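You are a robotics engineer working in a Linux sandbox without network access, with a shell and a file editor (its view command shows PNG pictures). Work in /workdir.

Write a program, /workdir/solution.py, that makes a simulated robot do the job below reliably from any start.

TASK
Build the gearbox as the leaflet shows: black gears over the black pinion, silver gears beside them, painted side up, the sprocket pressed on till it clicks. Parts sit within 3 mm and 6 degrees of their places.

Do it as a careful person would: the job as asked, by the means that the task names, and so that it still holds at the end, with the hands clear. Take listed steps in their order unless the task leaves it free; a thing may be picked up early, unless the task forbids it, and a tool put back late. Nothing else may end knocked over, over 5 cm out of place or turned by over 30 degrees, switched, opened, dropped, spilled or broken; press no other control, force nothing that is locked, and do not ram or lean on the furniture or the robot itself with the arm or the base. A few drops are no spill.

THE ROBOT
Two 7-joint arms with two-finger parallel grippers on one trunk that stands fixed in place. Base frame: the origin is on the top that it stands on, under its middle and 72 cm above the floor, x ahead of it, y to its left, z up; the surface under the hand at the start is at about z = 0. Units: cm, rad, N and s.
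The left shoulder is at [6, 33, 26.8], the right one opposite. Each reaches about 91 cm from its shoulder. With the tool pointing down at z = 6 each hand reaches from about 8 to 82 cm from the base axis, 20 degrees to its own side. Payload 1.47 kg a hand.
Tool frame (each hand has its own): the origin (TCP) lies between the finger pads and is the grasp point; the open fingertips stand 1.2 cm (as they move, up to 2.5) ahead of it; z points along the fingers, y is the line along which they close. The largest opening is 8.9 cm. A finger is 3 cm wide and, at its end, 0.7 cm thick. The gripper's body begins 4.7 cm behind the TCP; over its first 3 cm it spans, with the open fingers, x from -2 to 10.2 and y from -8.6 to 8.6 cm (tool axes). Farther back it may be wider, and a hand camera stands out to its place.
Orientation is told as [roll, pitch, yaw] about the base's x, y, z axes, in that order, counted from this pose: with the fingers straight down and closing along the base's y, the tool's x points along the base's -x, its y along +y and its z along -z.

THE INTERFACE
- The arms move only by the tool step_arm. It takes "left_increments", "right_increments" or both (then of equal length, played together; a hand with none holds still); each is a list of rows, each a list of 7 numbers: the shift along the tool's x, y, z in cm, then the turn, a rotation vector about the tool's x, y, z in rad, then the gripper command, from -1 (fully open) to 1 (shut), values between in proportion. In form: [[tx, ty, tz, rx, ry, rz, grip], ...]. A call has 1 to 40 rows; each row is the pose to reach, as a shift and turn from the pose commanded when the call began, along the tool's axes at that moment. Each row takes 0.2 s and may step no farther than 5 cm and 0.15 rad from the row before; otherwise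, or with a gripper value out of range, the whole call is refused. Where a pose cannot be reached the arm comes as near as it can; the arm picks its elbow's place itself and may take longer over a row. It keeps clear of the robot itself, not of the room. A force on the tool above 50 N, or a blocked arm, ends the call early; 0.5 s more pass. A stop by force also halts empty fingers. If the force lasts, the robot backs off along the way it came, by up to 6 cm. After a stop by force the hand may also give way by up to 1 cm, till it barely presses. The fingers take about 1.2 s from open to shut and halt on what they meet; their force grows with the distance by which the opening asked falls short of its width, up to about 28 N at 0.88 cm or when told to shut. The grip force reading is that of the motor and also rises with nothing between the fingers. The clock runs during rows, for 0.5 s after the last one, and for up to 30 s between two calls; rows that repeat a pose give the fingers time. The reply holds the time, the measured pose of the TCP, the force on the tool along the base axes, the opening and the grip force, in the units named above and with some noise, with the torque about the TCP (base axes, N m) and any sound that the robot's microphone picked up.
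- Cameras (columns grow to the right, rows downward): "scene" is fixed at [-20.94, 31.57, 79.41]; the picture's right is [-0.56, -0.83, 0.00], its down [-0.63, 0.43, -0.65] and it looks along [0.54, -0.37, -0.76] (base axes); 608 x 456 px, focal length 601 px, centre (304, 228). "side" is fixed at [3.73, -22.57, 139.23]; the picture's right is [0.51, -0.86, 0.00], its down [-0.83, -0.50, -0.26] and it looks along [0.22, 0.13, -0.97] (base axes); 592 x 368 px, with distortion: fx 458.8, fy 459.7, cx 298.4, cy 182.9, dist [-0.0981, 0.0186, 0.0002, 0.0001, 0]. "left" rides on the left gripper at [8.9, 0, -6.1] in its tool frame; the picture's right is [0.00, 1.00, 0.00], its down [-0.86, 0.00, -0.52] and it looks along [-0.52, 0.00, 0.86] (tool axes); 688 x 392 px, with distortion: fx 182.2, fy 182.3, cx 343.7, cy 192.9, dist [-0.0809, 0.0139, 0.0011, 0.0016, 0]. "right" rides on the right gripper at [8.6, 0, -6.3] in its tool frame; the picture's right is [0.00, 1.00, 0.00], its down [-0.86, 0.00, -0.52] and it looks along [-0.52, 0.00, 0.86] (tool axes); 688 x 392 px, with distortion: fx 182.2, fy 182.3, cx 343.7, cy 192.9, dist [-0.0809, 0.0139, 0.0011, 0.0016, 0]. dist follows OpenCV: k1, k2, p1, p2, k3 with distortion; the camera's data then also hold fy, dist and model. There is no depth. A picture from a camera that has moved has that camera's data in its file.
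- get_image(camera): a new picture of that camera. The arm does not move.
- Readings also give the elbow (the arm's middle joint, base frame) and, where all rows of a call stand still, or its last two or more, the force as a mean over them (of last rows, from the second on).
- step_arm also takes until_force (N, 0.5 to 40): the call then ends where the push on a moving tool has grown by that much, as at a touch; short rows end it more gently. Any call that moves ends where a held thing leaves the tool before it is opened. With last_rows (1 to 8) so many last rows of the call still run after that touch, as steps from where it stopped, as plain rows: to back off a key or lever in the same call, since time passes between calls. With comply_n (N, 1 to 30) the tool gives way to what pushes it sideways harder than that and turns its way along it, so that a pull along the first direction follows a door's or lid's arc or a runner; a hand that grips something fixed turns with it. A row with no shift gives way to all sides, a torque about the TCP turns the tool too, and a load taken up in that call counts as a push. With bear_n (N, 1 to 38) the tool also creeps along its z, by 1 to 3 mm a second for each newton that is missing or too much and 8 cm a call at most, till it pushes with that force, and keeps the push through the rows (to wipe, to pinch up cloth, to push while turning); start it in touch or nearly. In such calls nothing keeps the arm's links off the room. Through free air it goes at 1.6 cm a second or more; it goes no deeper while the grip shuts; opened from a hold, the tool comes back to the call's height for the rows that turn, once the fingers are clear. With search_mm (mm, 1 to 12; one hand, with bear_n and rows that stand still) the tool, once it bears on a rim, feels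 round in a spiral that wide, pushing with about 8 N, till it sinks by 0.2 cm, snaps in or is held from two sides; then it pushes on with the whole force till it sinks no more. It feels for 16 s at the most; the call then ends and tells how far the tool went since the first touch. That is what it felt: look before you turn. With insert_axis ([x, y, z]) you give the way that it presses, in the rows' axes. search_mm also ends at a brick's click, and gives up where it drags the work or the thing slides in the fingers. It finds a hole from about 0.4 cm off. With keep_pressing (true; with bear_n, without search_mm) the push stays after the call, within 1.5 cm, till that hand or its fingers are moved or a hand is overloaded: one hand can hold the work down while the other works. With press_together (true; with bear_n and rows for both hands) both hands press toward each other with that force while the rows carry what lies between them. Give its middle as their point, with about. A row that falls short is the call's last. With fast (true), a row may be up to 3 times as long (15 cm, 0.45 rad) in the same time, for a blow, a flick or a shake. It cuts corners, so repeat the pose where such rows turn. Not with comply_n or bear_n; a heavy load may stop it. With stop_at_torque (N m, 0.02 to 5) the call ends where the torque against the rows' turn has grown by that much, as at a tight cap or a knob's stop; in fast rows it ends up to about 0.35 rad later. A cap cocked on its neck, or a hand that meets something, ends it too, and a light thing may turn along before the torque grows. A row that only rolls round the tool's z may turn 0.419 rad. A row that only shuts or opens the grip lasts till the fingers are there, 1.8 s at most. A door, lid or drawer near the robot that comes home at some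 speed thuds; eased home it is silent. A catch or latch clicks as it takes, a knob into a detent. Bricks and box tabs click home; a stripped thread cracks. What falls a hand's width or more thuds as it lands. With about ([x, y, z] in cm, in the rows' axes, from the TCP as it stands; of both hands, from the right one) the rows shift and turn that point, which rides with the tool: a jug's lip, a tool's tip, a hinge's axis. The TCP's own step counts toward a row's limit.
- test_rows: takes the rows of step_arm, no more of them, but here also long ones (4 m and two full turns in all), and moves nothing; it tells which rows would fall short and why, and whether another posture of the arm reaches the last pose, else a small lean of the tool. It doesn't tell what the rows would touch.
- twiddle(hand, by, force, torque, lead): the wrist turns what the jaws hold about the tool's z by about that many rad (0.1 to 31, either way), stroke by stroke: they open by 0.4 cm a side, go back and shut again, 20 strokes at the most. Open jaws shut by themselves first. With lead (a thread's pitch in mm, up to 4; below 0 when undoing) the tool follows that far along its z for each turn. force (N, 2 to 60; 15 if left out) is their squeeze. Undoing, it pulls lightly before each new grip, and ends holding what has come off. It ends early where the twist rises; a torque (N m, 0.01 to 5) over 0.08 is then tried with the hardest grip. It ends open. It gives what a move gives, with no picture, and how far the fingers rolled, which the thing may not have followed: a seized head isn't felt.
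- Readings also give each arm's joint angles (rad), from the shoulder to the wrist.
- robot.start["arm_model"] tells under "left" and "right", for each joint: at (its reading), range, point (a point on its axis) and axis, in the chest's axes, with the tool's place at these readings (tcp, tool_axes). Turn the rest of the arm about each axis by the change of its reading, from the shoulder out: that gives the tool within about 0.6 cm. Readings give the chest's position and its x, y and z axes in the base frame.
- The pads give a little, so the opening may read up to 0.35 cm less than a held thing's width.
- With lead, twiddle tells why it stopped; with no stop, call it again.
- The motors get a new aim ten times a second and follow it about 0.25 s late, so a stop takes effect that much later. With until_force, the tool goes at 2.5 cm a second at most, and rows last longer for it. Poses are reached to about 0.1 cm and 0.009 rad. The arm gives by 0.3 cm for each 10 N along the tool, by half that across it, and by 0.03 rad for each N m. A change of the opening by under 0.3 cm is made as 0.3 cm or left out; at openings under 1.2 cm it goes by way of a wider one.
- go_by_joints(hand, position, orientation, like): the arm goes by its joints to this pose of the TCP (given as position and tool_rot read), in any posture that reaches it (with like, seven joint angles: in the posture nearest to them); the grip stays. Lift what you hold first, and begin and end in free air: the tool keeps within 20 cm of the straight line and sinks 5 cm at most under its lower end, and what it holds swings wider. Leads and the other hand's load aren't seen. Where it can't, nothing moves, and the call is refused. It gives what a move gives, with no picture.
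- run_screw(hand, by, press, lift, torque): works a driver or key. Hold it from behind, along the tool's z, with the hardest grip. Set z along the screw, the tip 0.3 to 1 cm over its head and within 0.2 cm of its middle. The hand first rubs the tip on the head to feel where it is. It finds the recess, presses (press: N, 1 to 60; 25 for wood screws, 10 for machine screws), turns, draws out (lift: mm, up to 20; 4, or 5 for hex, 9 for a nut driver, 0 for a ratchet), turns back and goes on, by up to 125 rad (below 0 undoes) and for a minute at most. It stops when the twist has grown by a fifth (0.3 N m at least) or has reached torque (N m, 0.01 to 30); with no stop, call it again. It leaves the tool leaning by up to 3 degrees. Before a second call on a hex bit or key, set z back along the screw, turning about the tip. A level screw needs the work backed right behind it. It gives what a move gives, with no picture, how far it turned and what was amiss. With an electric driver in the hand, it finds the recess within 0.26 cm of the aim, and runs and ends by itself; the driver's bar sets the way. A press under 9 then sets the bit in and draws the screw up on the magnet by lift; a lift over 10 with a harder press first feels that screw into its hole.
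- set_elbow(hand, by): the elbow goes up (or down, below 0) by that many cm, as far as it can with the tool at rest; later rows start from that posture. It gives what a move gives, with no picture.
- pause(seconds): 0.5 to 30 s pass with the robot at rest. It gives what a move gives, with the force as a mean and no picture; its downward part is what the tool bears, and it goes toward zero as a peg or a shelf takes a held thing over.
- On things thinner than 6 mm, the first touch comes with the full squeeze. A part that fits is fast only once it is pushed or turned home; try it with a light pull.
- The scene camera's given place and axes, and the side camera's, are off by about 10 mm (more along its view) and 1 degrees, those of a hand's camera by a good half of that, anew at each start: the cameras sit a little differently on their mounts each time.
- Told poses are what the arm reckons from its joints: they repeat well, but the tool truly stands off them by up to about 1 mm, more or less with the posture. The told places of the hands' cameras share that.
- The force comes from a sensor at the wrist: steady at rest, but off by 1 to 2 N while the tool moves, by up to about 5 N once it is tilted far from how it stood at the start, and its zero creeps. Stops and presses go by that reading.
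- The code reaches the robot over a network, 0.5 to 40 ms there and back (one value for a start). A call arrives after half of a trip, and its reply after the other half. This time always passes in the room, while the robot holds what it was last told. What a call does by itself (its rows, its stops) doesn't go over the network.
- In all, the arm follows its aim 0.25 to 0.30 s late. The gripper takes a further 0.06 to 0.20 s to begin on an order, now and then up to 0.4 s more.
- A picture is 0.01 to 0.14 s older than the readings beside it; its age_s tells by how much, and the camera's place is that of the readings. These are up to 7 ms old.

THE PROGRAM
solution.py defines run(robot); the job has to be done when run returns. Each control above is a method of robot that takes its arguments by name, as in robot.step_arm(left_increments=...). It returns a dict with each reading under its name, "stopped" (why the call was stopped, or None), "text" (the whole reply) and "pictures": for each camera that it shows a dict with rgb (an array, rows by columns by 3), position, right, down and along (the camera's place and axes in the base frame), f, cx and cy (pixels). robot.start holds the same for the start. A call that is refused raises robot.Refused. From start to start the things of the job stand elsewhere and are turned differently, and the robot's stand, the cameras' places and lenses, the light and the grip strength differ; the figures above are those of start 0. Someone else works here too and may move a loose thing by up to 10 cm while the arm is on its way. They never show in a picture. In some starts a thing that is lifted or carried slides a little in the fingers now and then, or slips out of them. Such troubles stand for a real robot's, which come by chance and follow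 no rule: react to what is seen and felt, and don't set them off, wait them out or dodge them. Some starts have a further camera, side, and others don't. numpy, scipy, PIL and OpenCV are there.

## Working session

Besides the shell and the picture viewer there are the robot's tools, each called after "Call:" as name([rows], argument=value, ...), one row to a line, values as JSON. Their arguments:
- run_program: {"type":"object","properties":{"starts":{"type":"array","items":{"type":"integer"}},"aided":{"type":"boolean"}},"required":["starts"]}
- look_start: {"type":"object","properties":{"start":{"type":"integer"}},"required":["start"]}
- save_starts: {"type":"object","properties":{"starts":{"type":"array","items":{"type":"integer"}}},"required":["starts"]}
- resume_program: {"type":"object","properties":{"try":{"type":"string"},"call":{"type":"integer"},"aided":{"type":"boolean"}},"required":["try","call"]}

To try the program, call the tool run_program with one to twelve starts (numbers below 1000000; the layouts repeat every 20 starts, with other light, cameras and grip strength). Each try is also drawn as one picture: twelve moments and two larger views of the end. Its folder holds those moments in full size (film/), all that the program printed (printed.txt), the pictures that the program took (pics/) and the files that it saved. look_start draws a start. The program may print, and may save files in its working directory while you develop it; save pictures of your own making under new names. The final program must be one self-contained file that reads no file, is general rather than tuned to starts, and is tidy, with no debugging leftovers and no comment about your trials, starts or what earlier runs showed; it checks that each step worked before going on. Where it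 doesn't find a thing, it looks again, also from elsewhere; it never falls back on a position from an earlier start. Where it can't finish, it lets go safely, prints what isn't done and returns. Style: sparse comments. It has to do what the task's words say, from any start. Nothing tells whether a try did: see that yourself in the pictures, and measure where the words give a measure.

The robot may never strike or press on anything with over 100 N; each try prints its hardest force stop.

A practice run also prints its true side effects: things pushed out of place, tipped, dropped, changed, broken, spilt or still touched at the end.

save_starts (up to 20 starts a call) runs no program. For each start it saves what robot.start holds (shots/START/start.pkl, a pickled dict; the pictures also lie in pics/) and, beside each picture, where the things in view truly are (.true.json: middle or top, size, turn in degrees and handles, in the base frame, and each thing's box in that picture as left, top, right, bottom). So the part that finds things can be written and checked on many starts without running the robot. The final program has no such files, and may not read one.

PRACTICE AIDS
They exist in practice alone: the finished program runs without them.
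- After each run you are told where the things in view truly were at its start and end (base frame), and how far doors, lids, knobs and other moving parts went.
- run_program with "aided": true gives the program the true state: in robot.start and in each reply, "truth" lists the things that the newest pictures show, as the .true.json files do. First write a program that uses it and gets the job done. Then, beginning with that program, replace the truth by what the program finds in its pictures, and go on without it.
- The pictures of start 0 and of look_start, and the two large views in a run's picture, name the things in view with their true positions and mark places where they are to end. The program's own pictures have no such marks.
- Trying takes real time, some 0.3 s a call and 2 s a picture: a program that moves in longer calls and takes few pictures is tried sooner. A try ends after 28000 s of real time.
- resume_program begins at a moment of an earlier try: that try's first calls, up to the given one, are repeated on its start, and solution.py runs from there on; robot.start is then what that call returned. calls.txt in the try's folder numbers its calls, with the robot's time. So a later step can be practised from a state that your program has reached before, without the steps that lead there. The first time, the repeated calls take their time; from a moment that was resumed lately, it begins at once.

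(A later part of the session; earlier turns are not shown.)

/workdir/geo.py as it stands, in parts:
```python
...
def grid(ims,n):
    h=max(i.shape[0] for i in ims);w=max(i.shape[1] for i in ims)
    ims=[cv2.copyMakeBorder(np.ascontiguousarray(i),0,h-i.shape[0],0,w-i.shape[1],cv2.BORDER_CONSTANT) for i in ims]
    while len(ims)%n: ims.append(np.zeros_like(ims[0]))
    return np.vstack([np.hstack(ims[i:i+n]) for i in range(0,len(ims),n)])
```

View /workdir/start0/pics/000_scene.png

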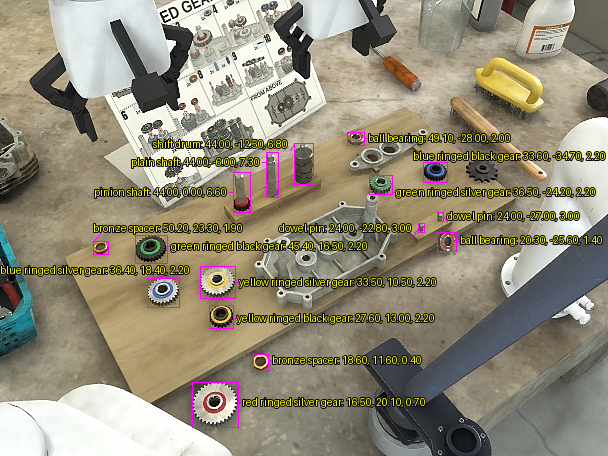

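```bash
cd /workdir && ls runs/011_start0 runs/006_start0 && cat runs/011_start0/printed.txt | cut -c1-260 | head -50; tail -5 runs/011_start0/calls.txt | cut -c1-200; python3 -c "
import json;d=json.load(open('shots/0/pics/'+sorted(__import__('os').listdir('shots/0/pics'))[-1]));print(str(d)[:1500])"; ls shots/0/pics
```

```text
runs/006_start0:
calls.txt
film
film.png
log.pkl
pics
printed.txt
solution.py

runs/011_start0:
calls.txt
film
film.png
log.pkl
pics
printed.txt
solution.py
set +0.04,+0.08:10.66 [-0.4, -1.6, 2.5] [0.0, 0.0, -1.569] 8.2  []
    [([28.5, 1.2, 11.8], 1, [10.7, 12.9]), ([24.0, -27.0, 3.0], 0, [1.9, 4.1])]
touch +0.04,+0.10:11.54 [0.3, -0.3, 0.8] [0.0, 0.0, -1.569] 0.0 stopped in row 6 (right hand): the force on the tool changed []
bear 5 +0.14,+0.20:11.44 [0.2, -0.2, 5.4] [0.003, 0.004, -1.569] 3.6  []
    [([28.5, 1.2, 11.7], 2, [10.6, 12.8]), ([24.0, -27.0, 3.0], 0, [1.9, 4.1])]
touch -0.04,-0.04:11.41 [0.2, -0.3, 0.5] [0.0, 0.0, -1.569] 0.0 stopped in row 5 (right hand): the force on the tool changed []
bear 10 +0.07,+0.13:11.29 [0.7, -0.3, 9.6] [0.005, 0.007, -1.571] 3.6  []
    [([28.5, 1.2, 11.5], 3, [10.4, 12.7]), ([24.0, -27.0, 3.0], 0, [1.9, 4.1])]
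touch -0.09,-0.17:11.24 [0.5, -0.1, 1.0] [-0.005, -0.01, -1.572] 0.0 stopped in row 3 (right hand): the force on the tool changed []
bear 15 -0.02,-0.10:11.18 [0.1, -1.4, 14.9] [0.001, 0.002, -1.572] 3.6  []
    [([28.5, 1.2, 11.4], 3, [10.3, 12.5]), ([24.0, -27.0, 3.0], 0, [1.9, 4.1])]
touch -0.10,-0.25:11.17 [0.6, -0.3, 1.0] [-0.005, -0.011, -1.573] 0.0 stopped in row 3 (right hand): the force on the tool changed []
bear 20 -0.10,-0.29:10.85 [-0.7, -2.5, 22.3] [0.004, 0.005, -1.574] 3.6  []
    [([28.5, 1.2, 11.1], 4, [10.0, 12.3]), ([24.0, -27.0, 3.0], 0, [1.9, 4.1])]
touch -0.23,-0.30:10.88 [0.4, -0.4, 1.0] [-0.012, -0.019, -1.573] 0.0 stopped in row 2 (right hand): the force on the tool changed []
bear 25 -0.33,-0.36:10.71 [-0.7, -2.6, 26.1] [0.007, 0.011, -1.574] 3.6  []
    [([28.5, 1.2, 11.0], 2, [9.9, 12.1]), ([24.0, -27.0, 3.0], 0, [1.9, 4.1])]
touch -0.29,-0.49:10.75 [0.6, 0.3, 1.3] [-0.014, -0.018, -1.574] 0.0 stopped in row 3 (right hand): the force on the tool changed []
bear 30 -0.34,-0.57:10.70 [0.6, -0.4, 28.7] [0.021, 0.025, -1.567] 3.6  []
    [([28.5, 1.2, 11.0], 2, [9.9, 12.1]), ([24.0, -27.0, 3.0], 0, [1.9, 4.1])]
touch -0.32,-0.50:10.77 [0.0, -0.6, 1.4] [-0.018, -0.028, -1.569] 0.0 stopped in row 3 (right hand): the force on the tool changed []
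bear 38 -0.44,-0.71:10.66 [0.6, -0.2, 35.9] [0.014, 0.038, -1.571] 3.6  []
    [([28.6, 1.2, 11.0], 4, [9.9, 12.2]), ([24.0, -27.0, 3.0], 0, [1.9, 4.1])]
226 372.5 s step_arm
227 376.1 s step_arm
228 377.9 s step_arm
229 378.8 s step_arm
230 378.9 s get_image
{'time_s': 0.0, 'things': [{'name': 'pinion shaft', 'centre': [44.0, 0.0, 6.6], 'size': [2.4, 2.4, 9.4], 'yaw': -90.0, 'tilt': 0, 'foot_top_z': [1.9, 11.3], 'box': [296, 141, 305, 156]}, {'name': 'plain shaft', 'centre': [44.0, -6.0, 7.3], 'size': [2.1, 2.1, 10.8], 'yaw': -90.0, 'tilt': 0, 'foot_top_z': [1.9, 12.7], 'box': [313, 159, 319, 166]}, {'name': 'red ringed silver gear', 'centre': [16.5, 20.1, 0.7], 'size': [5.6, 5.6, 1.4], 'yaw': -167.0, 'tilt': 0, 'foot_top_z': [0.0, 1.4], 'box': [188, 186, 209, 205]}, {'name': 'yellow ringed silver gear', 'centre': [33.5, 10.5, 2.2], 'size': [4.9, 4.9, 1.4], 'yaw': -90.0, 'tilt': 0, 'foot_top_z': [1.5, 2.9], 'box': [245, 156, 262, 173]}, {'name': 'yellow ringed black gear', 'centre': [27.6, 13.0, 2.2], 'size': [3.1, 3.1, 1.4], 'yaw': 110.0, 'tilt': 0, 'foot_top_z': [1.5, 2.9], 'box': [231, 171, 242, 183]}, {'name': 'blue ringed silver gear', 'centre': [36.4, 18.4, 2.2], 'size': [4.3, 4.3, 1.4], 'yaw': 47.0, 'tilt': 0, 'foot_top_z': [1.5, 2.9], 'box': [230, 137, 246, 153]}, {'name': 'blue ringed black gear', 'centre': [33.6, -34.7, 2.2], 'size': [3.7, 3.7, 1.4], 'yaw': -85.0, 'tilt': 0, 'foot_top_z': [1.5, 2.9]}, {'name': 'green ringed silver gear', 'centre': [36.5, -24.2, 2.2], 'size': [3.5, 3.5, 1.4], 'yaw': 25.0, 'tilt': 0, 'foot_top_z': [1.5, 2.9], 'box': [349, 207, 362, 220]}, {'name': 'green ringed black gear', 'centre': [45.4, 16.5, 2.2], 'size': [4.5, 4.5, 1.4], 'yaw': -76.0, 'tilt': 0, 'foot_top_z': [1.5, 2.9], 'box': [250
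000_left.json
000_left.png
000_left.true.json
000_right.json
000_right.png
000_right.true.json
000_scene.json
000_scene.png
000_scene.true.json
000_side.json
000_side.png
000_side.true.json
```

```bash
cd /workdir && cat > lib2.py <<'EOF'
import numpy as np, cv2, pickle
from scipy.spatial.transform import Rotation as Rot
R0=np.diag([-1.,1,-1])
def rpy(r,p,y): return Rot.from_euler('xyz',[r,p,y]).as_matrix()@R0
def tip(w): return 1.2+np.sqrt(5.5**2-(w/2-0.9)**2)-4.204
def G(w): return float(np.clip(1-2*w/8.88,-1,1))
def extra(r): return [l[:200] for l in r['text'].split('\n') if not l.startswith(('left','right','chest','time','stopped'))]
class Bot:
    def __init__(s,robot):
        s.r=robot; s.last=robot.start; s.log=[]
        s.cmd={h:s.pose(h) for h in ('left','right')}; s.g={'left':-1,'right':-1}; s.k={'left':1,'right':1}
    def pose(s,h):
        return np.array(s.last[h+'_position'],float), rpy(*s.last[h+'_tool_rot'])
    def go(s,h,p,R=None,g=None,step=4.0,hold=1,free=True,**kw):
        p0,Rc=s.cmd[h]; p=np.array(p,float)
        if R is None: R=s.R
        s.R=R
        if g is None: g=s.g[h]
        s.g[h]=g
        d=Rc.T@(p-p0); w=Rot.from_matrix(Rc.T@R).as_rotvec()
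        n=int(max(1,np.ceil(np.linalg.norm(d)/step),np.ceil(np.linalg.norm(w)/0.14)))
        rows=[list(d*i/n)+list(w*i/n)+[g] for i in range(1,n+1)]
        rows+= [rows[-1]]*hold
        s.last=s.r.step_arm(**{h+'_increments':rows},**kw)
        p1,R1=s.pose(h)
        if s.last['stopped'] or 'comply_n' in kw or 'bear_n' in kw:
            s.cmd[h]=(p1,R1); s.k[h]=0
        elif free and not kw:
            s.k[h]+=1; a=1/s.k[h]
            s.cmd[h]=(p+a*(p1-p),Rot.from_rotvec(a*Rot.from_matrix(R1@R.T).as_rotvec()).as_matrix()@R)
        else: s.cmd[h]=(p,R)
        return s.last
    def bear(s,h,f,n=15,**kw):
        s.last=s.r.step_arm(**{h+'_increments':[[0,0,0,0,0,0,s.g[h]]]*n},bear_n=f,**kw)
        s.cmd[h]=s.pose(h); s.k[h]=0
        return s.last
    def snap(s,cam,tag=''):
        r=s.r.get_image(camera=cam)
        s.log.append((tag,cam,r['pictures'][cam],{k:v for k,v in s.last.items() if k not in('pictures','text')}))
        return r
    def save(s): pickle.dump(s.log,open('log.pkl','wb'))
EOF
cat lib2.py > solution.py; cat >> solution.py <<'EOF'
def run(robot):
    b=Bot(robot); b.g['right']=1; b.g['left']=G(3.7); h='right'
    R=rpy(0,0,-np.pi/2); b.R=R
    def T(name): print('   ',[(t['centre'],t['tilt'],t['foot_top_z']) for t in b.snap(h,name)['truth'] if name in t['name']])
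    def rep(tag,r):
        print(tag,r[h+'_position'],r[h+'_contact_force'],r[h+'_tool_rot'],r[h+'_opening'],r['time_s'],(r['stopped'] or '')[:40],extra(r))
    def dither(p,dz,rad,n=36,per=5):
        p0,Rc=b.cmd[h];rows=[]
        for i in range(1,n+1):
            a=2*np.pi*i/per;k=rad*min(1,i/3,(n-i)/3)
            q=p+np.array([k*np.cos(a),k*np.sin(a),-dz*i/n])
            rows.append(list(Rc.T@(q-p0))+[0,0,0,1])
        rows+=[rows[-1]]*2
        b.last=robot.step_arm(right_increments=rows);b.cmd[h]=(q,Rc)
        return b.last
    def pick(xy,w,zt,yaw=None):
        z=zt+tip(w)
        b.go(h,[*xy,22],R if yaw is None else rpy(0,0,yaw),G(w+2))
        b.go(h,[*xy,z+4]);b.go(h,[*xy,z],step=1.5)
        r=b.go(h,[*xy,z],g=1,hold=4,free=False); rep('grip',r)
        b.go(h,[*xy,z+2.5],step=0.5,free=False)
        b.go(h,[*xy,24]); return z
    def up(z=22):
        b.go(h,b.cmd[h][0]+[0,0,2],step=0.5);b.go(h,[*b.cmd[h][0][:2],z])
    def press(xy,ztop,w,f,tag):
        b.go(h,[*xy,ztop+tip(w)+1.5],R,g=G(w),hold=4);b.go(h,[*xy,ztop+tip(w)+0.5])
        r=b.go(h,[*xy,ztop+tip(w)-1.5],step=0.1,until_force=2);rep('touch '+tag,r)
        r=b.bear(h,f,comply_n=1);rep(f'bear {f}',r);print('   tip z',r[h+'_position'][2]-tip(w))
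        up(19)
    X=28.5
    A=(X,-2.8);B=(X,-7.0);C=(X,-12);P1=(X,1.2);P2=(X,-15.2)
    for P in (P1,P2):
        if P==P2:
            pick((24,-27),0.8,3.2,0);b.go(h,[*P,24],R)
        b.go(h,[*P,15.5],R); rep('hover',b.go(h,[*P,15.0]))
        rep('set',b.go(h,[*P,14.0],step=0.1,until_force=2))
        b.go(h,b.cmd[h][0],g=G(2.5),hold=3,free=False);up(17);T('dowel')
        press(P,12.9,0,30,'dowel');T('dowel')
        up(22)
    z=pick((44,-12.5),3.2,7.7);b.go(h,[*C,24]);b.go(h,[*C,z+3]);rep('drum',b.go(h,[*C,z+0.4],step=0.2,until_force=6))
    b.go(h,b.cmd[h][0],g=G(5),hold=3,free=False);up();T('drum')
    b.snap(h,'case')
    z=pick((42.45,-30.9),4.2,2.0);b.go(h,[*B,24]);b.go(h,[*B,z+11.8]);b.snap(h,'bridge hover')
    r=b.go(h,[*B,z+8.7],step=0.15,until_force=6);rep('bridge',r);print('bottom',r[h+'_position'][2]-z+2)
    b.snap(h,'bridge low');b.snap('scene','bridge low')
    b.save()
EOF
```

```text
(no output)
```

Call:
resume_program(try="006_start0", call=181, aided=true)

```text
start 0: the program ran to its end; ended at 404 s after 65 calls; force stops 0; side effects: gb bridge is still touched; picture: runs/012_start0/film.png
truly, at the start (base frame, cm): pinion shaft middle [44.0, 0.0, 6.6], turned -90.0 degrees; plain shaft middle [44.0, -6.0, 7.3], turned -90.0 degrees; red ringed silver gear middle [16.5, 20.1, 0.7], turned -167.0 degrees; yellow ringed silver gear middle [33.5, 10.5, 2.2], turned -90.0 degrees; yellow ringed black gear middle [27.6, 13.0, 2.2], turned 110.0 degrees; blue ringed silver gear middle [36.4, 18.4, 2.2], turned 47.0 degrees; blue ringed black gear middle [33.6, -34.7, 2.2], turned -85.0 degrees; green ringed silver gear middle [36.5, -24.2, 2.2], turned 25.0 degrees; green ringed black gear middle [45.4,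 16.5, 2.2], turned -76.0 degrees; bronze spacer middle [50.2, 23.3, 1.9], turned -117.0 degrees; dowel pin middle [24.0, -22.8, 3.0], turned -90.0 degrees; ball bearing middle [49.1, -28.0, 2.0], turned 12.0 degrees; bronze spacer middle [18.6, 11.6, 0.4], turned 45.0 degrees; dowel pin middle [24.0, -27.0, 3.0], turned -90.0 degrees; ball bearing middle [20.3, -25.6, 1.4], turned 82.0 degrees; shift drum middle [44.0, -12.5, 6.8], turned -90.0 degrees
truly, at the end (base frame, cm): pinion shaft middle [28.5, -2.8, 7.2], turned -90.0 degrees; plain shaft middle [28.5, -7.0, 7.9], turned -90.0 degrees; red ringed silver gear middle [28.5, -6.9, 5.2], turned 101.0 degrees; yellow ringed silver gear middle [28.5, -7.0, 6.6], turned -138.0 degrees; yellow ringed black gear middle [28.5, -2.9, 6.6], turned -176.0 degrees; blue ringed silver gear middle [28.5, -7.0, 8.0], turned 47.0 degrees; blue ringed black gear middle [28.5, -2.8, 8.0], turned -84.0 degrees; green ringed silver gear middle [28.5, -7.0, 9.4], turned -65.0 degrees; green ringed black gear middle [28.5, -2.8, 9.4], turned -77.0 degrees; bronze spacer middle [28.5, -2.9, 10.5], turned -117.0 degrees; dowel pin middle [28.5, 1.2, 11.1], turned 175.0 degrees; ball bearing middle [49.1, -28.0, 2.0], turned 12.0 degrees; bronze spacer middle [28.5, -7.0, 10.5], turned 135.0 degrees; dowel pin middle [28.5, -15.2, 11.0], turned 180.0 degrees; ball bearing middle [20.3, -25.6, 1.4], turned 82.0 degrees; shift drum middle [28.5, -12.0, 7.4], turned -90.0 degrees
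hover [28.5, 1.25, 15.05] [0.3, -0.4, 0.0] [0.002, 0.0, -1.569] 0.8 306.6  []
set [28.5, 1.26, 14.45] [0.1, -0.4, 0.4] [0.0, 0.0, -1.569] 0.8 308.9 stopped in row 8 (right hand): the force []
    [([28.5, 1.2, 11.8], 2, [10.7, 12.9]), ([24.0, -27.0, 3.0], 0, [1.9, 4.1])]
touch dowel [28.57, 1.19, 15.24] [0.2, -0.3, 0.9] [0.002, 0.0, -1.569] 0.0 317.8 stopped in row 9 (right hand): the force []
bear 30 [28.48, 1.34, 14.78] [0.5, -1.0, 29.5] [0.005, 0.019, -1.572] 0.0 321.3  []
   tip z 12.358136013499784
    [([28.5, 1.2, 11.1], 5, [10.0, 12.3]), ([24.0, -27.0, 3.0], 0, [1.9, 4.1])]
grip [23.98, -27.0, 5.64] [0.3, -0.2, 0.3] [0.004, -0.002, -0.005] 0.8 335.3  []
hover [28.49, -15.23, 14.96] [0.1, -0.1, 0.1] [0.0, 0.005, -1.571] 0.8 344.2  []
set [28.51, -15.19, 14.42] [0.2, -0.3, 0.6] [0.0, 0.003, -1.571] 0.8 346.2 stopped in row 7 (right hand): the force []
    [([28.5, -15.2, 11.8], 1, [10.7, 12.9])]
touch dowel [28.5, -15.19, 15.3] [0.1, -0.3, 0.6] [0.0, 0.002, -1.572] 0.0 354.9 stopped in row 7 (right hand): the force []
bear 30 [28.54, -15.18, 14.47] [-2.3, -1.4, 31.9] [-0.002, 0.007, -1.571] 0.0 358.5  []
   tip z 12.048136013499786
    [([28.5, -15.2, 11.0], 1, [9.9, 12.1])]
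grip [43.98, -12.5, 10.14] [0.4, -0.3, 0.5] [0.0, 0.0, -1.571] 3.2 370.4  []
drum [28.51, -12.0, 10.79] [0.2, -0.5, -2.1] [-0.002, 0.0, -1.571] 3.2 380.0 stopped in row 14 (right hand): the forc []
    [([28.5, -12.0, 7.4], 0, [2.5, 12.3])]
grip [42.49, -30.92, 4.38] [-0.1, -0.3, 0.4] [0.003, 0.002, -1.571] 4.36 391.5  []
bridge [28.52, -6.92, 13.13] [-1.7, 2.5, 0.4] [0.002, -0.002, -1.571] 4.36 403.5  []
bottom 10.766505239872144
```

```bash
cd /workdir && python3 -c "
from geo import *
L=pickle.load(open('runs/012_start0/log.pkl','rb'))
d={(t,c):p for t,c,p,r in L}
a=cv2.resize(d['bridge hover','right']['rgb'][60:300,184:504,::-1],None,fx=2.2,fy=2.2,interpolation=cv2.INTER_CUBIC)
b=cv2.resize(d['bridge low','right']['rgb'][60:300,184:504,::-1],None,fx=2.2,fy=2.2,interpolation=cv2.INTER_CUBIC)
c=cv2.resize(d['case','right']['rgb'][60:300,184:504,::-1],None,fx=2.2,fy=2.2,interpolation=cv2.INTER_CUBIC)
e=cv2.resize(d['bridge low','scene']['rgb'][150:310,230:443,::-1],None,fx=3.3,fy=3.3,interpolation=cv2.INTER_CUBIC)
cv2.imwrite('tmp/a.png',grid([c,a,b,e],2))"; tail -3 runs/012_start0/calls.txt
```

```text
244 403.5 s step_arm
245 403.5 s get_image
246 403.6 s get_image
```

View /workdir/tmp/a.png

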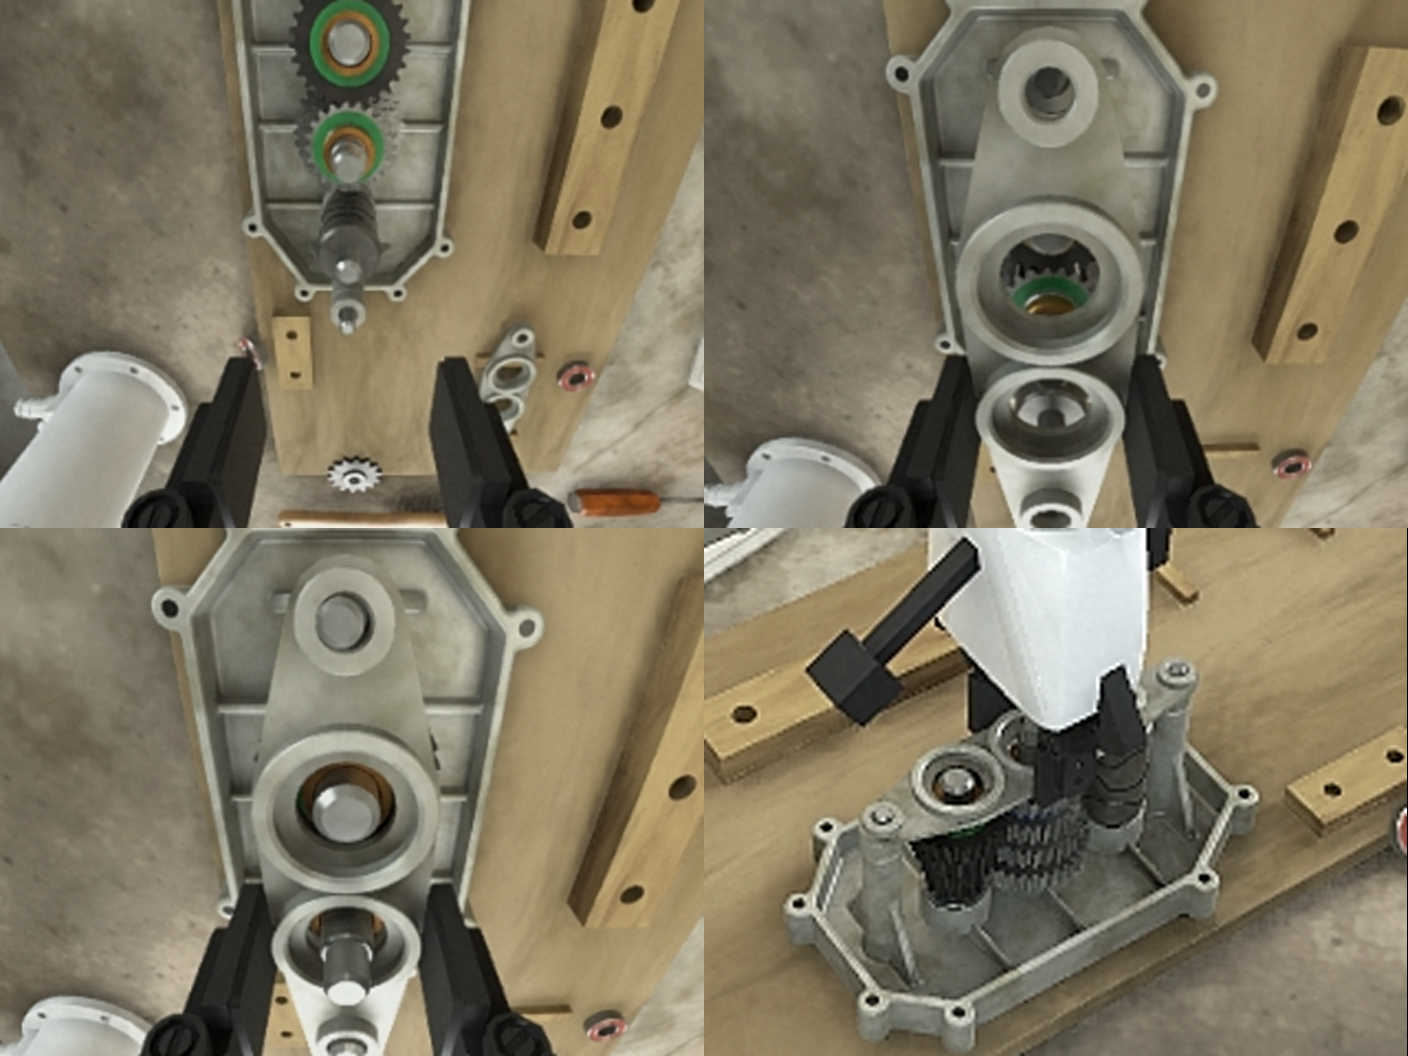

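```bash
cd /workdir && cat lib2.py > solution.py; cat >> solution.py <<'EOF'
def run(robot):
    b=Bot(robot); b.g['right']=1; b.g['left']=G(3.7); h='right'
    R=rpy(0,0,-np.pi/2); b.R=R
    def T(name): print('   ',[(t['centre'],t['tilt'],t['foot_top_z']) for t in b.snap(h,name)['truth'] if name in t['name']])
    def rep(tag,r):
        print(tag,r[h+'_position'],r[h+'_contact_force'],r[h+'_tool_rot'],r[h+'_opening'],r['time_s'],(r['stopped'] or '')[:30],extra(r))
    def pick(xy,w,zt,yaw=None):
        z=zt+tip(w)
        b.go(h,[*xy,22],R if yaw is None else rpy(0,0,yaw),G(w+2))
        b.go(h,[*xy,z+4]);b.go(h,[*xy,z],step=1.5)
        r=b.go(h,[*xy,z],g=1,hold=4,free=False); rep('grip',r)
        b.go(h,[*xy,z+2.5],step=0.5,free=False)
        b.go(h,[*xy,24]); return z
    def up(z=22):
        b.go(h,b.cmd[h][0]+[0,0,2],step=0.5);b.go(h,[*b.cmd[h][0][:2],z])
    def press(xy,ztop,w,fs,tag):
        b.go(h,[*xy,ztop+tip(w)+1.5],R,g=G(w),hold=4);b.go(h,[*xy,ztop+tip(w)+0.5])
        r=b.go(h,[*xy,ztop+tip(w)-1.5],step=0.1,until_force=2);rep('touch '+tag,r);print('   tip z',r[h+'_position'][2]-tip(w))
        for f in fs:
            r=b.bear(h,f,comply_n=3);rep(f'bear {f}',r);print('   tip z',r[h+'_position'][2]-tip(w))
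        up(19)
    X=28.5
    A=(X,-2.8);B=(X,-7.0);C=(X,-12);P1=(X,1.2);P2=(X,-15.2)
    r=b.go(h,[*B,12.0],step=0.1,until_force=5);rep('bridge',r)
    r=b.bear(h,10,comply_n=3);rep('bridge',r)
    b.go(h,b.cmd[h][0],g=G(6),hold=3,free=False);up();T('dowel');T('drum');T('shaft')
    press((X,-13.6),12,0,[3],'bridge top');press((X,-0.3),12,0,[3],'bridge top')
    up(22)
    z=pick((49.1,-28),3.2,1.9);b.go(h,[*A,24]);b.go(h,[*A,z+11.5]);b.snap(h,'bearing hover')
    r=b.go(h,[*A,z+9],step=0.1,until_force=3);rep('bearing',r);T('bearing')
    b.go(h,b.cmd[h][0],g=G(5),hold=3,free=False);up();T('bearing')
    press(A,12.5,1.8,[5,10,20,30],'bearing');T('bearing');T('shaft')
    b.save()
EOF
```

```text
(no output)
```

Call:
resume_program(try="012_start0", call=244, aided=true)

```text
start 0: the program ran to its end; ended at 483 s after 48 calls; force stops 0; side effects: none; picture: runs/013_start0/film.png
truly, at the start (base frame, cm): pinion shaft middle [44.0, 0.0, 6.6], turned -90.0 degrees; plain shaft middle [44.0, -6.0, 7.3], turned -90.0 degrees; red ringed silver gear middle [16.5, 20.1, 0.7], turned -167.0 degrees; yellow ringed silver gear middle [33.5, 10.5, 2.2], turned -90.0 degrees; yellow ringed black gear middle [27.6, 13.0, 2.2], turned 110.0 degrees; blue ringed silver gear middle [36.4, 18.4, 2.2], turned 47.0 degrees; blue ringed black gear middle [33.6, -34.7, 2.2], turned -85.0 degrees; green ringed silver gear middle [36.5, -24.2, 2.2], turned 25.0 degrees; green ringed black gear middle [45.4, 16.5, 2.2], turned -76.0 degrees; bronze spacer middle [50.2, 23.3, 1.9], turned -117.0 degrees; dowel pin middle [24.0, -22.8, 3.0], turned -90.0 degrees; ball bearing middle [49.1, -28.0, 2.0], turned 12.0 degrees; bronze spacer middle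 [18.6, 11.6, 0.4], turned 45.0 degrees; dowel pin middle [24.0, -27.0, 3.0], turned -90.0 degrees; ball bearing middle [20.3, -25.6, 1.4], turned 82.0 degrees; shift drum middle [44.0, -12.5, 6.8], turned -90.0 degrees
truly, at the end (base frame, cm): pinion shaft middle [28.5, -2.8, 7.2], turned -90.0 degrees; plain shaft middle [28.5, -7.0, 7.9], turned -90.0 degrees; red ringed silver gear middle [28.5, -6.9, 5.2], turned 101.0 degrees; yellow ringed silver gear middle [28.5, -7.0, 6.6], turned -138.0 degrees; yellow ringed black gear middle [28.5, -2.8, 6.6], turned -176.0 degrees; blue ringed silver gear middle [28.5, -7.0, 8.0], turned 47.0 degrees; blue ringed black gear middle [28.5, -2.8, 8.0], turned -84.0 degrees; green ringed silver gear middle [28.5, -7.0, 9.4], turned -65.0 degrees; green ringed black gear middle [28.5, -2.8, 9.4], turned -77.0 degrees; bronze spacer middle [28.5, -2.9, 10.5], turned -117.0 degrees; dowel pin middle [28.5, 1.2, 11.1], turned 175.0 degrees; ball bearing middle [28.5, -2.8, 11.7], turned 13.0 degrees; bronze spacer middle [28.5, -7.0, 10.5], turned 135.0 degrees; dowel pin middle [28.5, -15.2, 11.0], turned 180.0 degrees; ball bearing middle [20.3, -25.6, 1.4], turned 82.0 degrees; shift drum middle [28.5, -12.0, 7.4], turned -90.0 degrees
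bridge [28.51, -6.93, 12.99] [0.3, 0.3, 0.7] [0.002, -0.001, -1.573] 4.36 405.2 stopped in row 6 (right hand): []
bridge [28.53, -6.91, 12.99] [-1.3, -1.8, 8.8] [0.002, 0.0, -1.571] 4.36 408.8  []
    [([28.5, 1.2, 11.1], 4, [10.0, 12.3]), ([28.5, -15.2, 11.0], 1, [9.9, 12.1])]
    [([28.5, -12.0, 7.4], 0, [2.5, 12.3])]
    [([28.5, -2.8, 7.2], 0, [2.5, 11.9]), ([28.5, -7.0, 7.9], 0, [2.5, 13.3])]
touch bridge top [28.54, -13.58, 14.72] [0.2, -0.8, 1.8] [-0.002, -0.002, -1.571] 0.0 417.9 stopped in row 4 (right hand): []
   tip z 12.298136013499786
bear 3 [28.56, -13.58, 14.71] [0.3, 0.3, 2.9] [-0.002, 0.0, -1.571] 0.0 421.5  []
   tip z 12.288136013499786
touch bridge top [28.48, -0.33, 14.65] [0.4, -0.6, 0.9] [0.0, 0.002, -1.57] 0.0 428.8 stopped in row 5 (right hand): []
   tip z 12.228136013499785
bear 3 [28.52, -0.28, 14.63] [0.0, -1.7, 2.9] [0.0, 0.003, -1.57] 0.0 432.4  []
   tip z 12.208136013499786
grip [49.1, -27.94, 4.4] [0.5, -0.4, 0.8] [0.003, 0.002, -1.573] 3.12 444.9  []
bearing [28.55, -2.79, 14.55] [0.5, -0.3, 0.6] [0.002, 0.0, -1.573] 3.12 456.3 stopped in row 16 (right hand) []
    [([28.6, -2.9, 12.1], 0, [11.6, 12.6]), ([20.3, -25.6, 1.4], 46, [-0.3, 3.1])]
    [([28.6, -2.9, 12.1], 0, [11.6, 12.6]), ([20.3, -25.6, 1.4], 46, [-0.3, 3.1])]
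touch bearing [28.52, -2.74, 15.06] [0.4, -0.4, 0.7] [-0.002, -0.003, -1.572] 1.84 465.3 stopped in row 7 (right hand): []
   tip z 12.564
bear 5 [28.54, -2.71, 15.05] [-0.3, -1.3, 5.9] [0.0, -0.002, -1.573] 1.84 468.9  []
   tip z 12.554
bear 10 [28.54, -2.71, 15.05] [-0.5, -1.0, 9.5] [0.0, 0.0, -1.573] 1.84 472.5  []
   tip z 12.554
bear 20 [28.61, -2.72, 14.75] [-0.6, -3.2, 19.7] [0.009, 0.007, -1.569] 1.84 476.1  []
   tip z 12.254
bear 30 [28.6, -2.64, 14.54] [-1.8, -1.0, 31.1] [0.009, 0.002, -1.569] 1.4 479.6  []
   tip z 12.043999999999999
    [([28.5, -2.8, 11.7], 0, [11.2, 12.1]), ([20.3, -25.6, 1.4], 46, [-0.3, 3.1])]
    [([28.5, -2.8, 7.2], 0, [2.5, 11.9]), ([28.5, -7.0, 7.9], 0, [2.5, 13.3])]
```

```bash
cd /workdir && tail -2 runs/013_start0/calls.txt; cat lib2.py > solution.py; cat >> solution.py <<'EOF'
def run(robot):
    b=Bot(robot); b.g['right']=G(1.8); b.g['left']=G(3.7); h='right'
    R=rpy(0,0,-np.pi/2); b.R=R
    def T(name):
        o=[(t['centre'],t['tilt'],t['foot_top_z']) for t in b.snap(h,name)['truth'] if name in t['name']];print('   ',o);return o
    def rep(tag,r):
        print(tag,r[h+'_position'],r[h+'_contact_force'],r[h+'_tool_rot'],r[h+'_opening'],r['time_s'],(r['stopped'] or '')[:30],extra(r))
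    def pick(xy,w,zt,yaw=None):
        z=zt+tip(w)
        b.go(h,[*xy,22],R if yaw is None else rpy(0,0,yaw),G(w+2))
        b.go(h,[*xy,z+4]);b.snap(h,'pre');rep('down',b.go(h,[*xy,z],step=1.0))
        r=b.go(h,[*xy,z],g=1,hold=4,free=False); rep('grip',r)
        b.go(h,[*xy,z+2.5],step=0.5,free=False)
        b.go(h,[*xy,20]); b.snap(h,'held');return z
    def up(z=22):
        b.go(h,b.cmd[h][0]+[0,0,2],step=0.5,free=False);b.go(h,[*b.cmd[h][0][:2],z])
    def push(xy,fs,ff=0.008):
        xy=np.array(xy);u=xy-[6,-33];u/=np.linalg.norm(u)
        c=b.cmd[h][0].copy();F=np.zeros(3);p=b.pose(h)[0]
        for f in fs:
            c[2]-=(f-F[2])/21
            c[:2]+=-(p[:2]-xy)*0.7+0.02*F[:2]+ff*u*(f-F[2])
            r=b.go(h,c.copy(),step=0.15,hold=2,free=False);F=np.array(r[h+'_contact_force']);p=b.pose(h)[0]
            rep(f'  {f} c={np.round(c-[*xy,0],2)}',r)
        b.go(h,[*xy,p[2]+0.3],step=0.4,free=False)
    def press(xy,ztop,w,fs,tag):
        b.go(h,[*xy,ztop+tip(w)+2.5],R,g=G(w),hold=4);b.go(h,[*xy,ztop+tip(w)+0.5])
        r=b.go(h,[*xy,ztop+tip(w)-1.5],step=0.1,until_force=2);rep('touch '+tag,r);print('   tip z',r[h+'_position'][2]-tip(w))
        push(xy,fs)
        up(19)
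    X=28.5
    A=(X,-2.8);B=(X,-7.0);C=(X,-12);P1=(X,1.2);P2=(X,-15.2)
    up(22)
    press(P1,12.3,0,[6,12,18,24,30,36,40],'dowel');T('dowel');up(22)
    print(robot.test_rows(right_increments=[[0,0,0,0,0,0,0]]))
    z=pick((20.3,-25.6),3.2,0.6,0)
    b.go(h,[36,-24,20]);rep('put',b.go(h,[36,-24,z+1.5+1.5]));rep('put',b.go(h,[36,-24,z+1.5-1],step=0.2,until_force=2))
    b.go(h,b.cmd[h][0],g=G(5),hold=3,free=False);up(15);o=T('bearing')
    xy=[t[0] for t in o if t[0][2]<5][0][:2]
    z=pick(xy,3.2,1.8);b.go(h,[*B,24]);b.go(h,[*B,z+12.5]);b.snap(h,'bearing hover')
    r=b.go(h,[*B,z+9],step=0.1,until_force=3);rep('bearing',r);T('bearing')
    b.go(h,b.cmd[h][0],g=G(5),hold=3,free=False);up();T('bearing')
    press(B,12.6,2.0,[6,12,18,24,30,36],'bearing');T('bearing');T('shaft');up()
    z=pick((29.1,-42.24),5.4,1.6,0);b.go(h,[*B,24],R);b.go(h,[*B,z+12.5]);b.snap(h,'sprocket hover')
    r=b.go(h,[*B,z+10],step=0.1,until_force=3);rep('sprocket',r);print('foot',r[h+'_position'][2]-z+1.5);b.snap(h,'sprocket touch')
    push(B,[6,12,18,24,30,36,42]);b.snap(h,'sprocket pushed')
    b.save()
EOF
```

```text
291 483.0 s get_image
292 483.0 s get_image
```

Call:
resume_program(try="013_start0", call=290, aided=true)

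```text
start 0: the program ran to its end; ended at 607 s after 89 calls; force stops 1, the hardest at 57 N; side effects: none; picture: runs/014_start0/film.png
truly, at the start (base frame, cm): pinion shaft middle [44.0, 0.0, 6.6], turned -90.0 degrees; plain shaft middle [44.0, -6.0, 7.3], turned -90.0 degrees; red ringed silver gear middle [16.5, 20.1, 0.7], turned -167.0 degrees; yellow ringed silver gear middle [33.5, 10.5, 2.2], turned -90.0 degrees; yellow ringed black gear middle [27.6, 13.0, 2.2], turned 110.0 degrees; blue ringed silver gear middle [36.4, 18.4, 2.2], turned 47.0 degrees; blue ringed black gear middle [33.6, -34.7, 2.2], turned -85.0 degrees; green ringed silver gear middle [36.5, -24.2, 2.2], turned 25.0 degrees; green ringed black gear middle [45.4, 16.5, 2.2], turned -76.0 degrees; bronze spacer middle [50.2, 23.3, 1.9], turned -117.0 degrees; dowel pin middle [24.0, -22.8, 3.0], turned -90.0 degrees; ball bearing middle [49.1, -28.0, 2.0], turned 12.0 degrees; bronze spacer middle [18.6, 11.6, 0.4], turned 45.0 degrees; dowel pin middle [24.0, -27.0, 3.0], turned -90.0 degrees; ball bearing middle [20.3, -25.6, 1.4], turned 82.0 degrees; shift drum middle [44.0, -12.5, 6.8], turned -90.0 degrees
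truly, at the end (base frame, cm): pinion shaft middle [28.5, -2.8, 7.2], turned -90.0 degrees; plain shaft middle [28.5, -6.9, 7.9], turned -90.0 degrees; red ringed silver gear middle [28.5, -6.9, 5.2], turned 101.0 degrees; yellow ringed silver gear middle [28.5, -6.9, 6.6], turned -138.0 degrees; yellow ringed black gear middle [28.5, -2.8, 6.6], turned -176.0 degrees; blue ringed silver gear middle [28.5, -7.0, 8.0], turned 47.0 degrees; blue ringed black gear middle [28.5, -2.8, 8.0], turned -84.0 degrees; green ringed silver gear middle [28.6, -7.0, 9.4], turned -65.0 degrees; green ringed black gear middle [28.5, -2.8, 9.4], turned -77.0 degrees; dowel pin middle [28.5, 1.2, 11.0], turned 174.0 degrees; ball bearing middle [28.5, -2.8, 11.7], turned 13.0 degrees; bronze spacer middle [28.5, -6.9, 10.5], turned 135.0 degrees; ball bearing middle [20.2, -25.6, 1.4], turned 82.0 degrees; shift drum middle [28.5, -12.0, 7.4], turned -90.0 degrees; bearing plate middle [28.5, -7.0, 11.4], turned -90.0 degrees; drive sprocket middle [32.8, -36.1, 2.1], turned -77.0 degrees
) ['stops so far: 1, the hardest at 57 N']
   tip z 11.79490916605299
  6 c=[ 0.04  0.02 14.  ] [28.55, -6.99, 14.28] [-1.5, -4.5, 8.6] [-0.002, -0.004, -1.571] 2.04 560.2  ['stops so far: 1, the hardest at 57 N']
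  12 c=[-1.000e-02 -5.000e-02  1.384e+01] [28.55, -7.0, 14.28] [0.0, -1.7, 9.5] [0.0, 0.0, -1.571] 2.04 561.6  ['stops so far: 1, the hardest at 57 N']
  18 c=[-0.   -0.03 13.44] [28.57, -6.99, 14.28] [-1.6, -5.6, 19.1] [-0.002, -0.002, -1.571] 2.04 563.2  ['stops so far: 1, the hardest at 57 N']
  24 c=[-0.06 -0.12 13.2 ] [28.57, -6.99, 14.28] [-2.1, -6.2, 25.4] [-0.002, 0.0, -1.571] 2.08 564.5  ['stops so far: 1, the hardest at 57 N']
  30 c=[-0.12 -0.23 12.99] [28.53, -6.99, 14.27] [-0.9, -7.8, 29.5] [0.002, 0.0, -1.571] 2.08 565.9  ['stops so far: 1, the hardest at 57 N']
  36 c=[-0.13 -0.35 12.68] [28.5, -6.99, 14.27] [-3.0, -5.2, 35.5] [0.0, 0.004, -1.571] 1.88 568.6  ['stops so far: 1, the hardest at 57 N']
    [([28.5, -2.7, 11.7], 0, [11.2, 12.1]), ([20.2, -25.6, 1.4], 46, [-0.3, 3.0])]
    [([28.5, -2.8, 7.2], 0, [2.5, 11.9]), ([28.5, -7.0, 7.9], 0, [2.5, 13.3])]
down [29.14, -42.24, 3.88] [0.5, -0.6, 0.5] [-0.002, -0.002, 0.007] 7.44 582.2  ['stops so far: 1, the hardest at 57 N']
grip [29.15, -42.34, 3.88] [0.1, -1.3, 2.1] [0.0, 0.0, 0.0] 0.0 583.8  ['stops so far: 1, the hardest at 57 N']
sprocket [28.55, -7.07, 15.69] [0.4, -0.7, 1.1] [0.004, -0.002, -1.573] 0.0 594.1 stopped in row 9 (right hand): ['stops so far: 1, the hardest at 57 N']
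foot 13.396885415925485
  6 c=[ 0.05  0.02 15.4 ] [28.69, -6.89, 15.72] [0.2, -2.1, 6.1] [-0.003, 0.005, -1.572] 0.0 595.5  ['stops so far: 1, the hardest at 57 N']
  12 c=[-0.05 -0.07 15.12] [28.68, -6.89, 15.72] [0.4, -3.1, 11.8] [-0.002, 0.009, -1.574] 0.0 597.1  ['stops so far: 1, the hardest at 57 N']
  18 c=[-0.14 -0.17 14.83] [28.68, -6.92, 15.71] [0.1, -3.9, 17.5] [0.0, 0.01, -1.574] 0.0 598.6  ['stops so far: 1, the hardest at 57 N']
  24 c=[-0.23 -0.26 14.52] [28.61, -6.92, 15.71] [0.1, -4.6, 23.1] [0.004, 0.012, -1.574] 0.0 600.2  ['stops so far: 1, the hardest at 57 N']
  30 c=[-0.27 -0.37 14.19] [28.64, -6.93, 15.71] [0.0, -5.4, 28.7] [0.006, 0.016, -1.573] 0.0 601.8  ['stops so far: 1, the hardest at 57 N']
  36 c=[-0.33 -0.48 13.84] [28.66, -6.9, 15.71] [-1.4, -5.7, 35.8] [0.007, 0.019, -1.572] 0.0 603.4  ['stops so far: 1, the hardest at 57 N']
  42 c=[-0.43 -0.63 13.55] [28.62, -7.0, 15.7] [-1.5, -5.9, 38.3] [0.01, 0.023, -1.572] 0.0 605.0  ['stops so far: 1, the hardest at 57 N']
```

```bash
cd /workdir && cut -c1-330 runs/014_start0/printed.txt | head -34; python3 -c "
from geo import *
L=pickle.load(open('runs/014_start0/log.pkl','rb'))
print([(i,t,r['right_position']) for i,(t,c,p,r) in enumerate(L)])
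ims=[cv2.resize(p['rgb'][60:330,184:504,::-1],None,fx=1.6,fy=1.6,interpolation=cv2.INTER_CUBIC) for t,c,p,r in L if t in('pre','held')]
cv2.imwrite('tmp/a.png',grid(ims,3))"
```

```text
touch dowel [28.53, 1.21, 14.64] [0.3, -0.6, 0.5] [0.002, 0.0, -1.569] 0.0 490.5 stopped in row 8 (right hand): []
   tip z 12.218136013499786
  6 c=[ 0.04  0.04 14.35] [28.54, 1.23, 14.62] [-1.0, -2.8, 6.4] [0.002, 0.0, -1.569] 0.0 491.9  []
  12 c=[1.000e-02 0.000e+00 1.409e+01] [28.56, 1.25, 14.62] [-0.7, -2.1, 9.4] [0.003, 0.003, -1.569] 0.0 493.3  []
  18 c=[-1.000e-02 -2.000e-02  1.368e+01] [28.6, 1.37, 14.59] [-2.0, -4.1, 16.5] [0.005, 0.005, -1.569] 0.0 494.9  []
  24 c=[-0.08 -0.17 13.32] [28.6, 1.38, 14.57] [-2.0, -4.2, 23.1] [0.007, 0.009, -1.569] 0.0 496.4  []
  30 c=[-0.16 -0.33 12.99] [28.62, 1.36, 14.48] [-2.0, -1.2, 24.5] [0.01, 0.016, -1.567] 0.0 498.0  []
  36 c=[-0.24 -0.39 12.44] [28.62, 1.36, 14.47] [-2.7, -5.4, 35.0] [0.012, 0.016, -1.567] 0.0 499.8  []
  40 c=[-0.35 -0.58 12.21] [28.61, 1.35, 14.47] [-2.0, -4.1, 38.9] [0.015, 0.021, -1.568] 0.0 501.4  []
    [([28.5, 1.2, 11.0], 3, [9.9, 12.1]), ([28.5, -15.2, 11.0], 1, [9.9, 12.1])]
{'stopped': None, 'text': 'every row is in reach', 'every row is in reach': '', 'truth': [{'name': 'pinion shaft', 'centre': [28.5, -2.8, 7.2], 'size': [2.4, 2.4, 9.4], 'yaw': -90.0, 'tilt': 0, 'foot_top_z': [2.5, 11.9]}, {'name': 'plain shaft', 'centre': [28.5, -7.0, 7.9], 'size': [2.1, 2.1, 10.8], 'yaw': -90.0, 'tilt': 0, 'foo
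down [20.39, -25.56, 6.32] [0.6, -0.3, 0.4] [-0.006, 0.007, -0.002] 5.16 515.0  []
grip [20.48, -25.44, 5.78] [0.4, -0.4, 0.4] [-0.007, 0.008, -0.002] 0.0 516.7  []
put [36.0, -23.98, 3.92] [0.0, -2.6, 4.2] [-0.007, 0.007, -0.005] 0.32 523.0 stopped in row 5 (right hand): ['stops so far: 1, the hardest at 57 N']
put [35.98, -23.91, 3.89] [0.7, -0.6, 0.2] [-0.007, 0.007, -0.005] 0.0 523.8 stopped in row 2 (right hand): ['stops so far: 1, the hardest at 57 N']
    [([28.5, -2.8, 11.7], 0, [11.2, 12.1]), ([20.3, -25.6, 1.4], 46, [-0.3, 3.0])]
down [20.36, -25.51, 6.51] [0.7, -0.4, 0.3] [-0.005, 0.0, -1.567] 5.24 534.4  ['stops so far: 1, the hardest at 57 N']
grip [20.53, -25.5, 6.02] [0.6, -0.6, 0.2] [-0.007, -0.006, -1.571] 0.0 536.1  ['stops so far: 1, the hardest at 57 N']
bearing [28.62, -6.97, 15.7] [0.6, -0.6, 0.6] [-0.001, -0.004, -1.567] 0.0 548.2 stopped in row 25 (right hand) ['stops so far: 1, the hardest at 57 N']
    [([28.5, -2.8, 11.7], 0, [11.2, 12.1]), ([20.3, -25.6, 1.4], 46, [-0.3, 3.0])]
    [([28.5, -2.8, 11.7], 0, [11.2, 12.1]), ([20.3, -25.6, 1.4], 46, [-0.3, 3.0])]
touch bearing [28.52, -7.04, 14.29] [0.6, -0.5, 0.5] [0.0, 0.0, -1.572] 2.0 558.8 stopped in row 15 (right hand) ['stops so far: 1, the hardest at 57 N']
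   tip z 11.79490916605299
  6 c=[ 0.04  0.02 14.  ] [28.55, -6.99, 14.28] [-1.5, -4.5, 8.6] [-0.002, -0.004, -1.571] 2.04 560.2  ['stops so far: 1, the hardest at 57 N']
  12 c=[-1.000e-02 -5.000e-02  1.384e+01] [28.55, -7.0, 14.28] [0.0, -1.7, 9.5] [0.0, 0.0, -1.571] 2.04 561.6  ['stops so far: 1, the hardest at 57 N']
  18 c=[-0.   -0.03 13.44] [28.57, -6.99, 14.28] [-1.6, -5.6, 19.1] [-0.002, -0.002, -1.571] 2.04 563.2  ['stops so far: 1, the hardest at 57 N']
  24 c=[-0.06 -0.12 13.2 ] [28.57, -6.99, 14.28] [-2.1, -6.2, 25.4] [-0.002, 0.0, -1.571] 2.08 564.5  ['stops so far: 1, the hardest at 57 N']
  30 c=[-0.12 -0.23 12.99] [28.53, -6.99, 14.27] [-0.9, -7.8, 29.5] [0.002, 0.0, -1.571] 2.08 565.9  ['stops so far: 1, the hardest at 57 N']
  36 c=[-0.13 -0.35 12.68] [28.5, -6.99, 14.27] [-3.0, -5.2, 35.5] [0.0, 0.004, -1.571] 1.88 568.6  ['stops so far: 1, the hardest at 57 N']
    [([28.5, -2.7, 11.7], 0, [11.2, 12.1]), ([20.2, -25.6, 1.4], 46, [-0.3, 3.0])]
    [([28.5, -2.8, 7.2], 0, [2.5, 11.9]), ([28.5, -7.0, 7.9], 0, [2.5, 13.3])]
down [29.14, -42.24, 3.88] [0.5, -0.6, 0.5] [-0.002, -0.002, 0.007] 7.44 582.2  ['stops so far: 1, the hardest at 57 N']
grip [29.15, -42.34, 3.88] [0.1, -1.3, 2.1] [0.0, 0.0, 0.0] 0.0 583.8  ['stops so far: 1, the hardest at 57 N']
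sprocket [28.55, -7.07, 15.69] [0.4, -0.7, 1.1] [0.004, -0.002, -1.573] 0.0 594.1 stopped in row 9 (right hand): ['stops so far: 1, the hardest at 57 N']
[(0, 'dowel', [28.51, 1.19, 19.02]), (1, 'pre', [20.23, -25.56, 7.06]), (2, 'held', [20.33, -25.48, 15.97]), (3, 'bearing', [36.0, -23.92, 15.0]), (4, 'pre', [20.24, -25.59, 8.29]), (5, 'held', [20.43, -25.52, 21.74]), (6, 'bearing hover', [28.55, -6.95, 17.88]), (7, 'bearing', [28.62, -6.97, 15.7]), (8, 'bearing', [28.53, -6.99, 22.04]), (9, 'bearing', [28.5, -6.99, 19.04]), (10, 'shaft', [28.5, -6.99, 19.04]), (11, 'pre', [29.17, -42.25, 7.88]), (12, 'held', [29.13, -42.25, 20.06]), (13, 'sprocket hover', [28.58, -7.03, 16.26]), (14, 'sprocket touch', [28.55, -7.07, 15.69]), (15, 'sprocket pushed', [28.58, -6.96, 16.02])]
```

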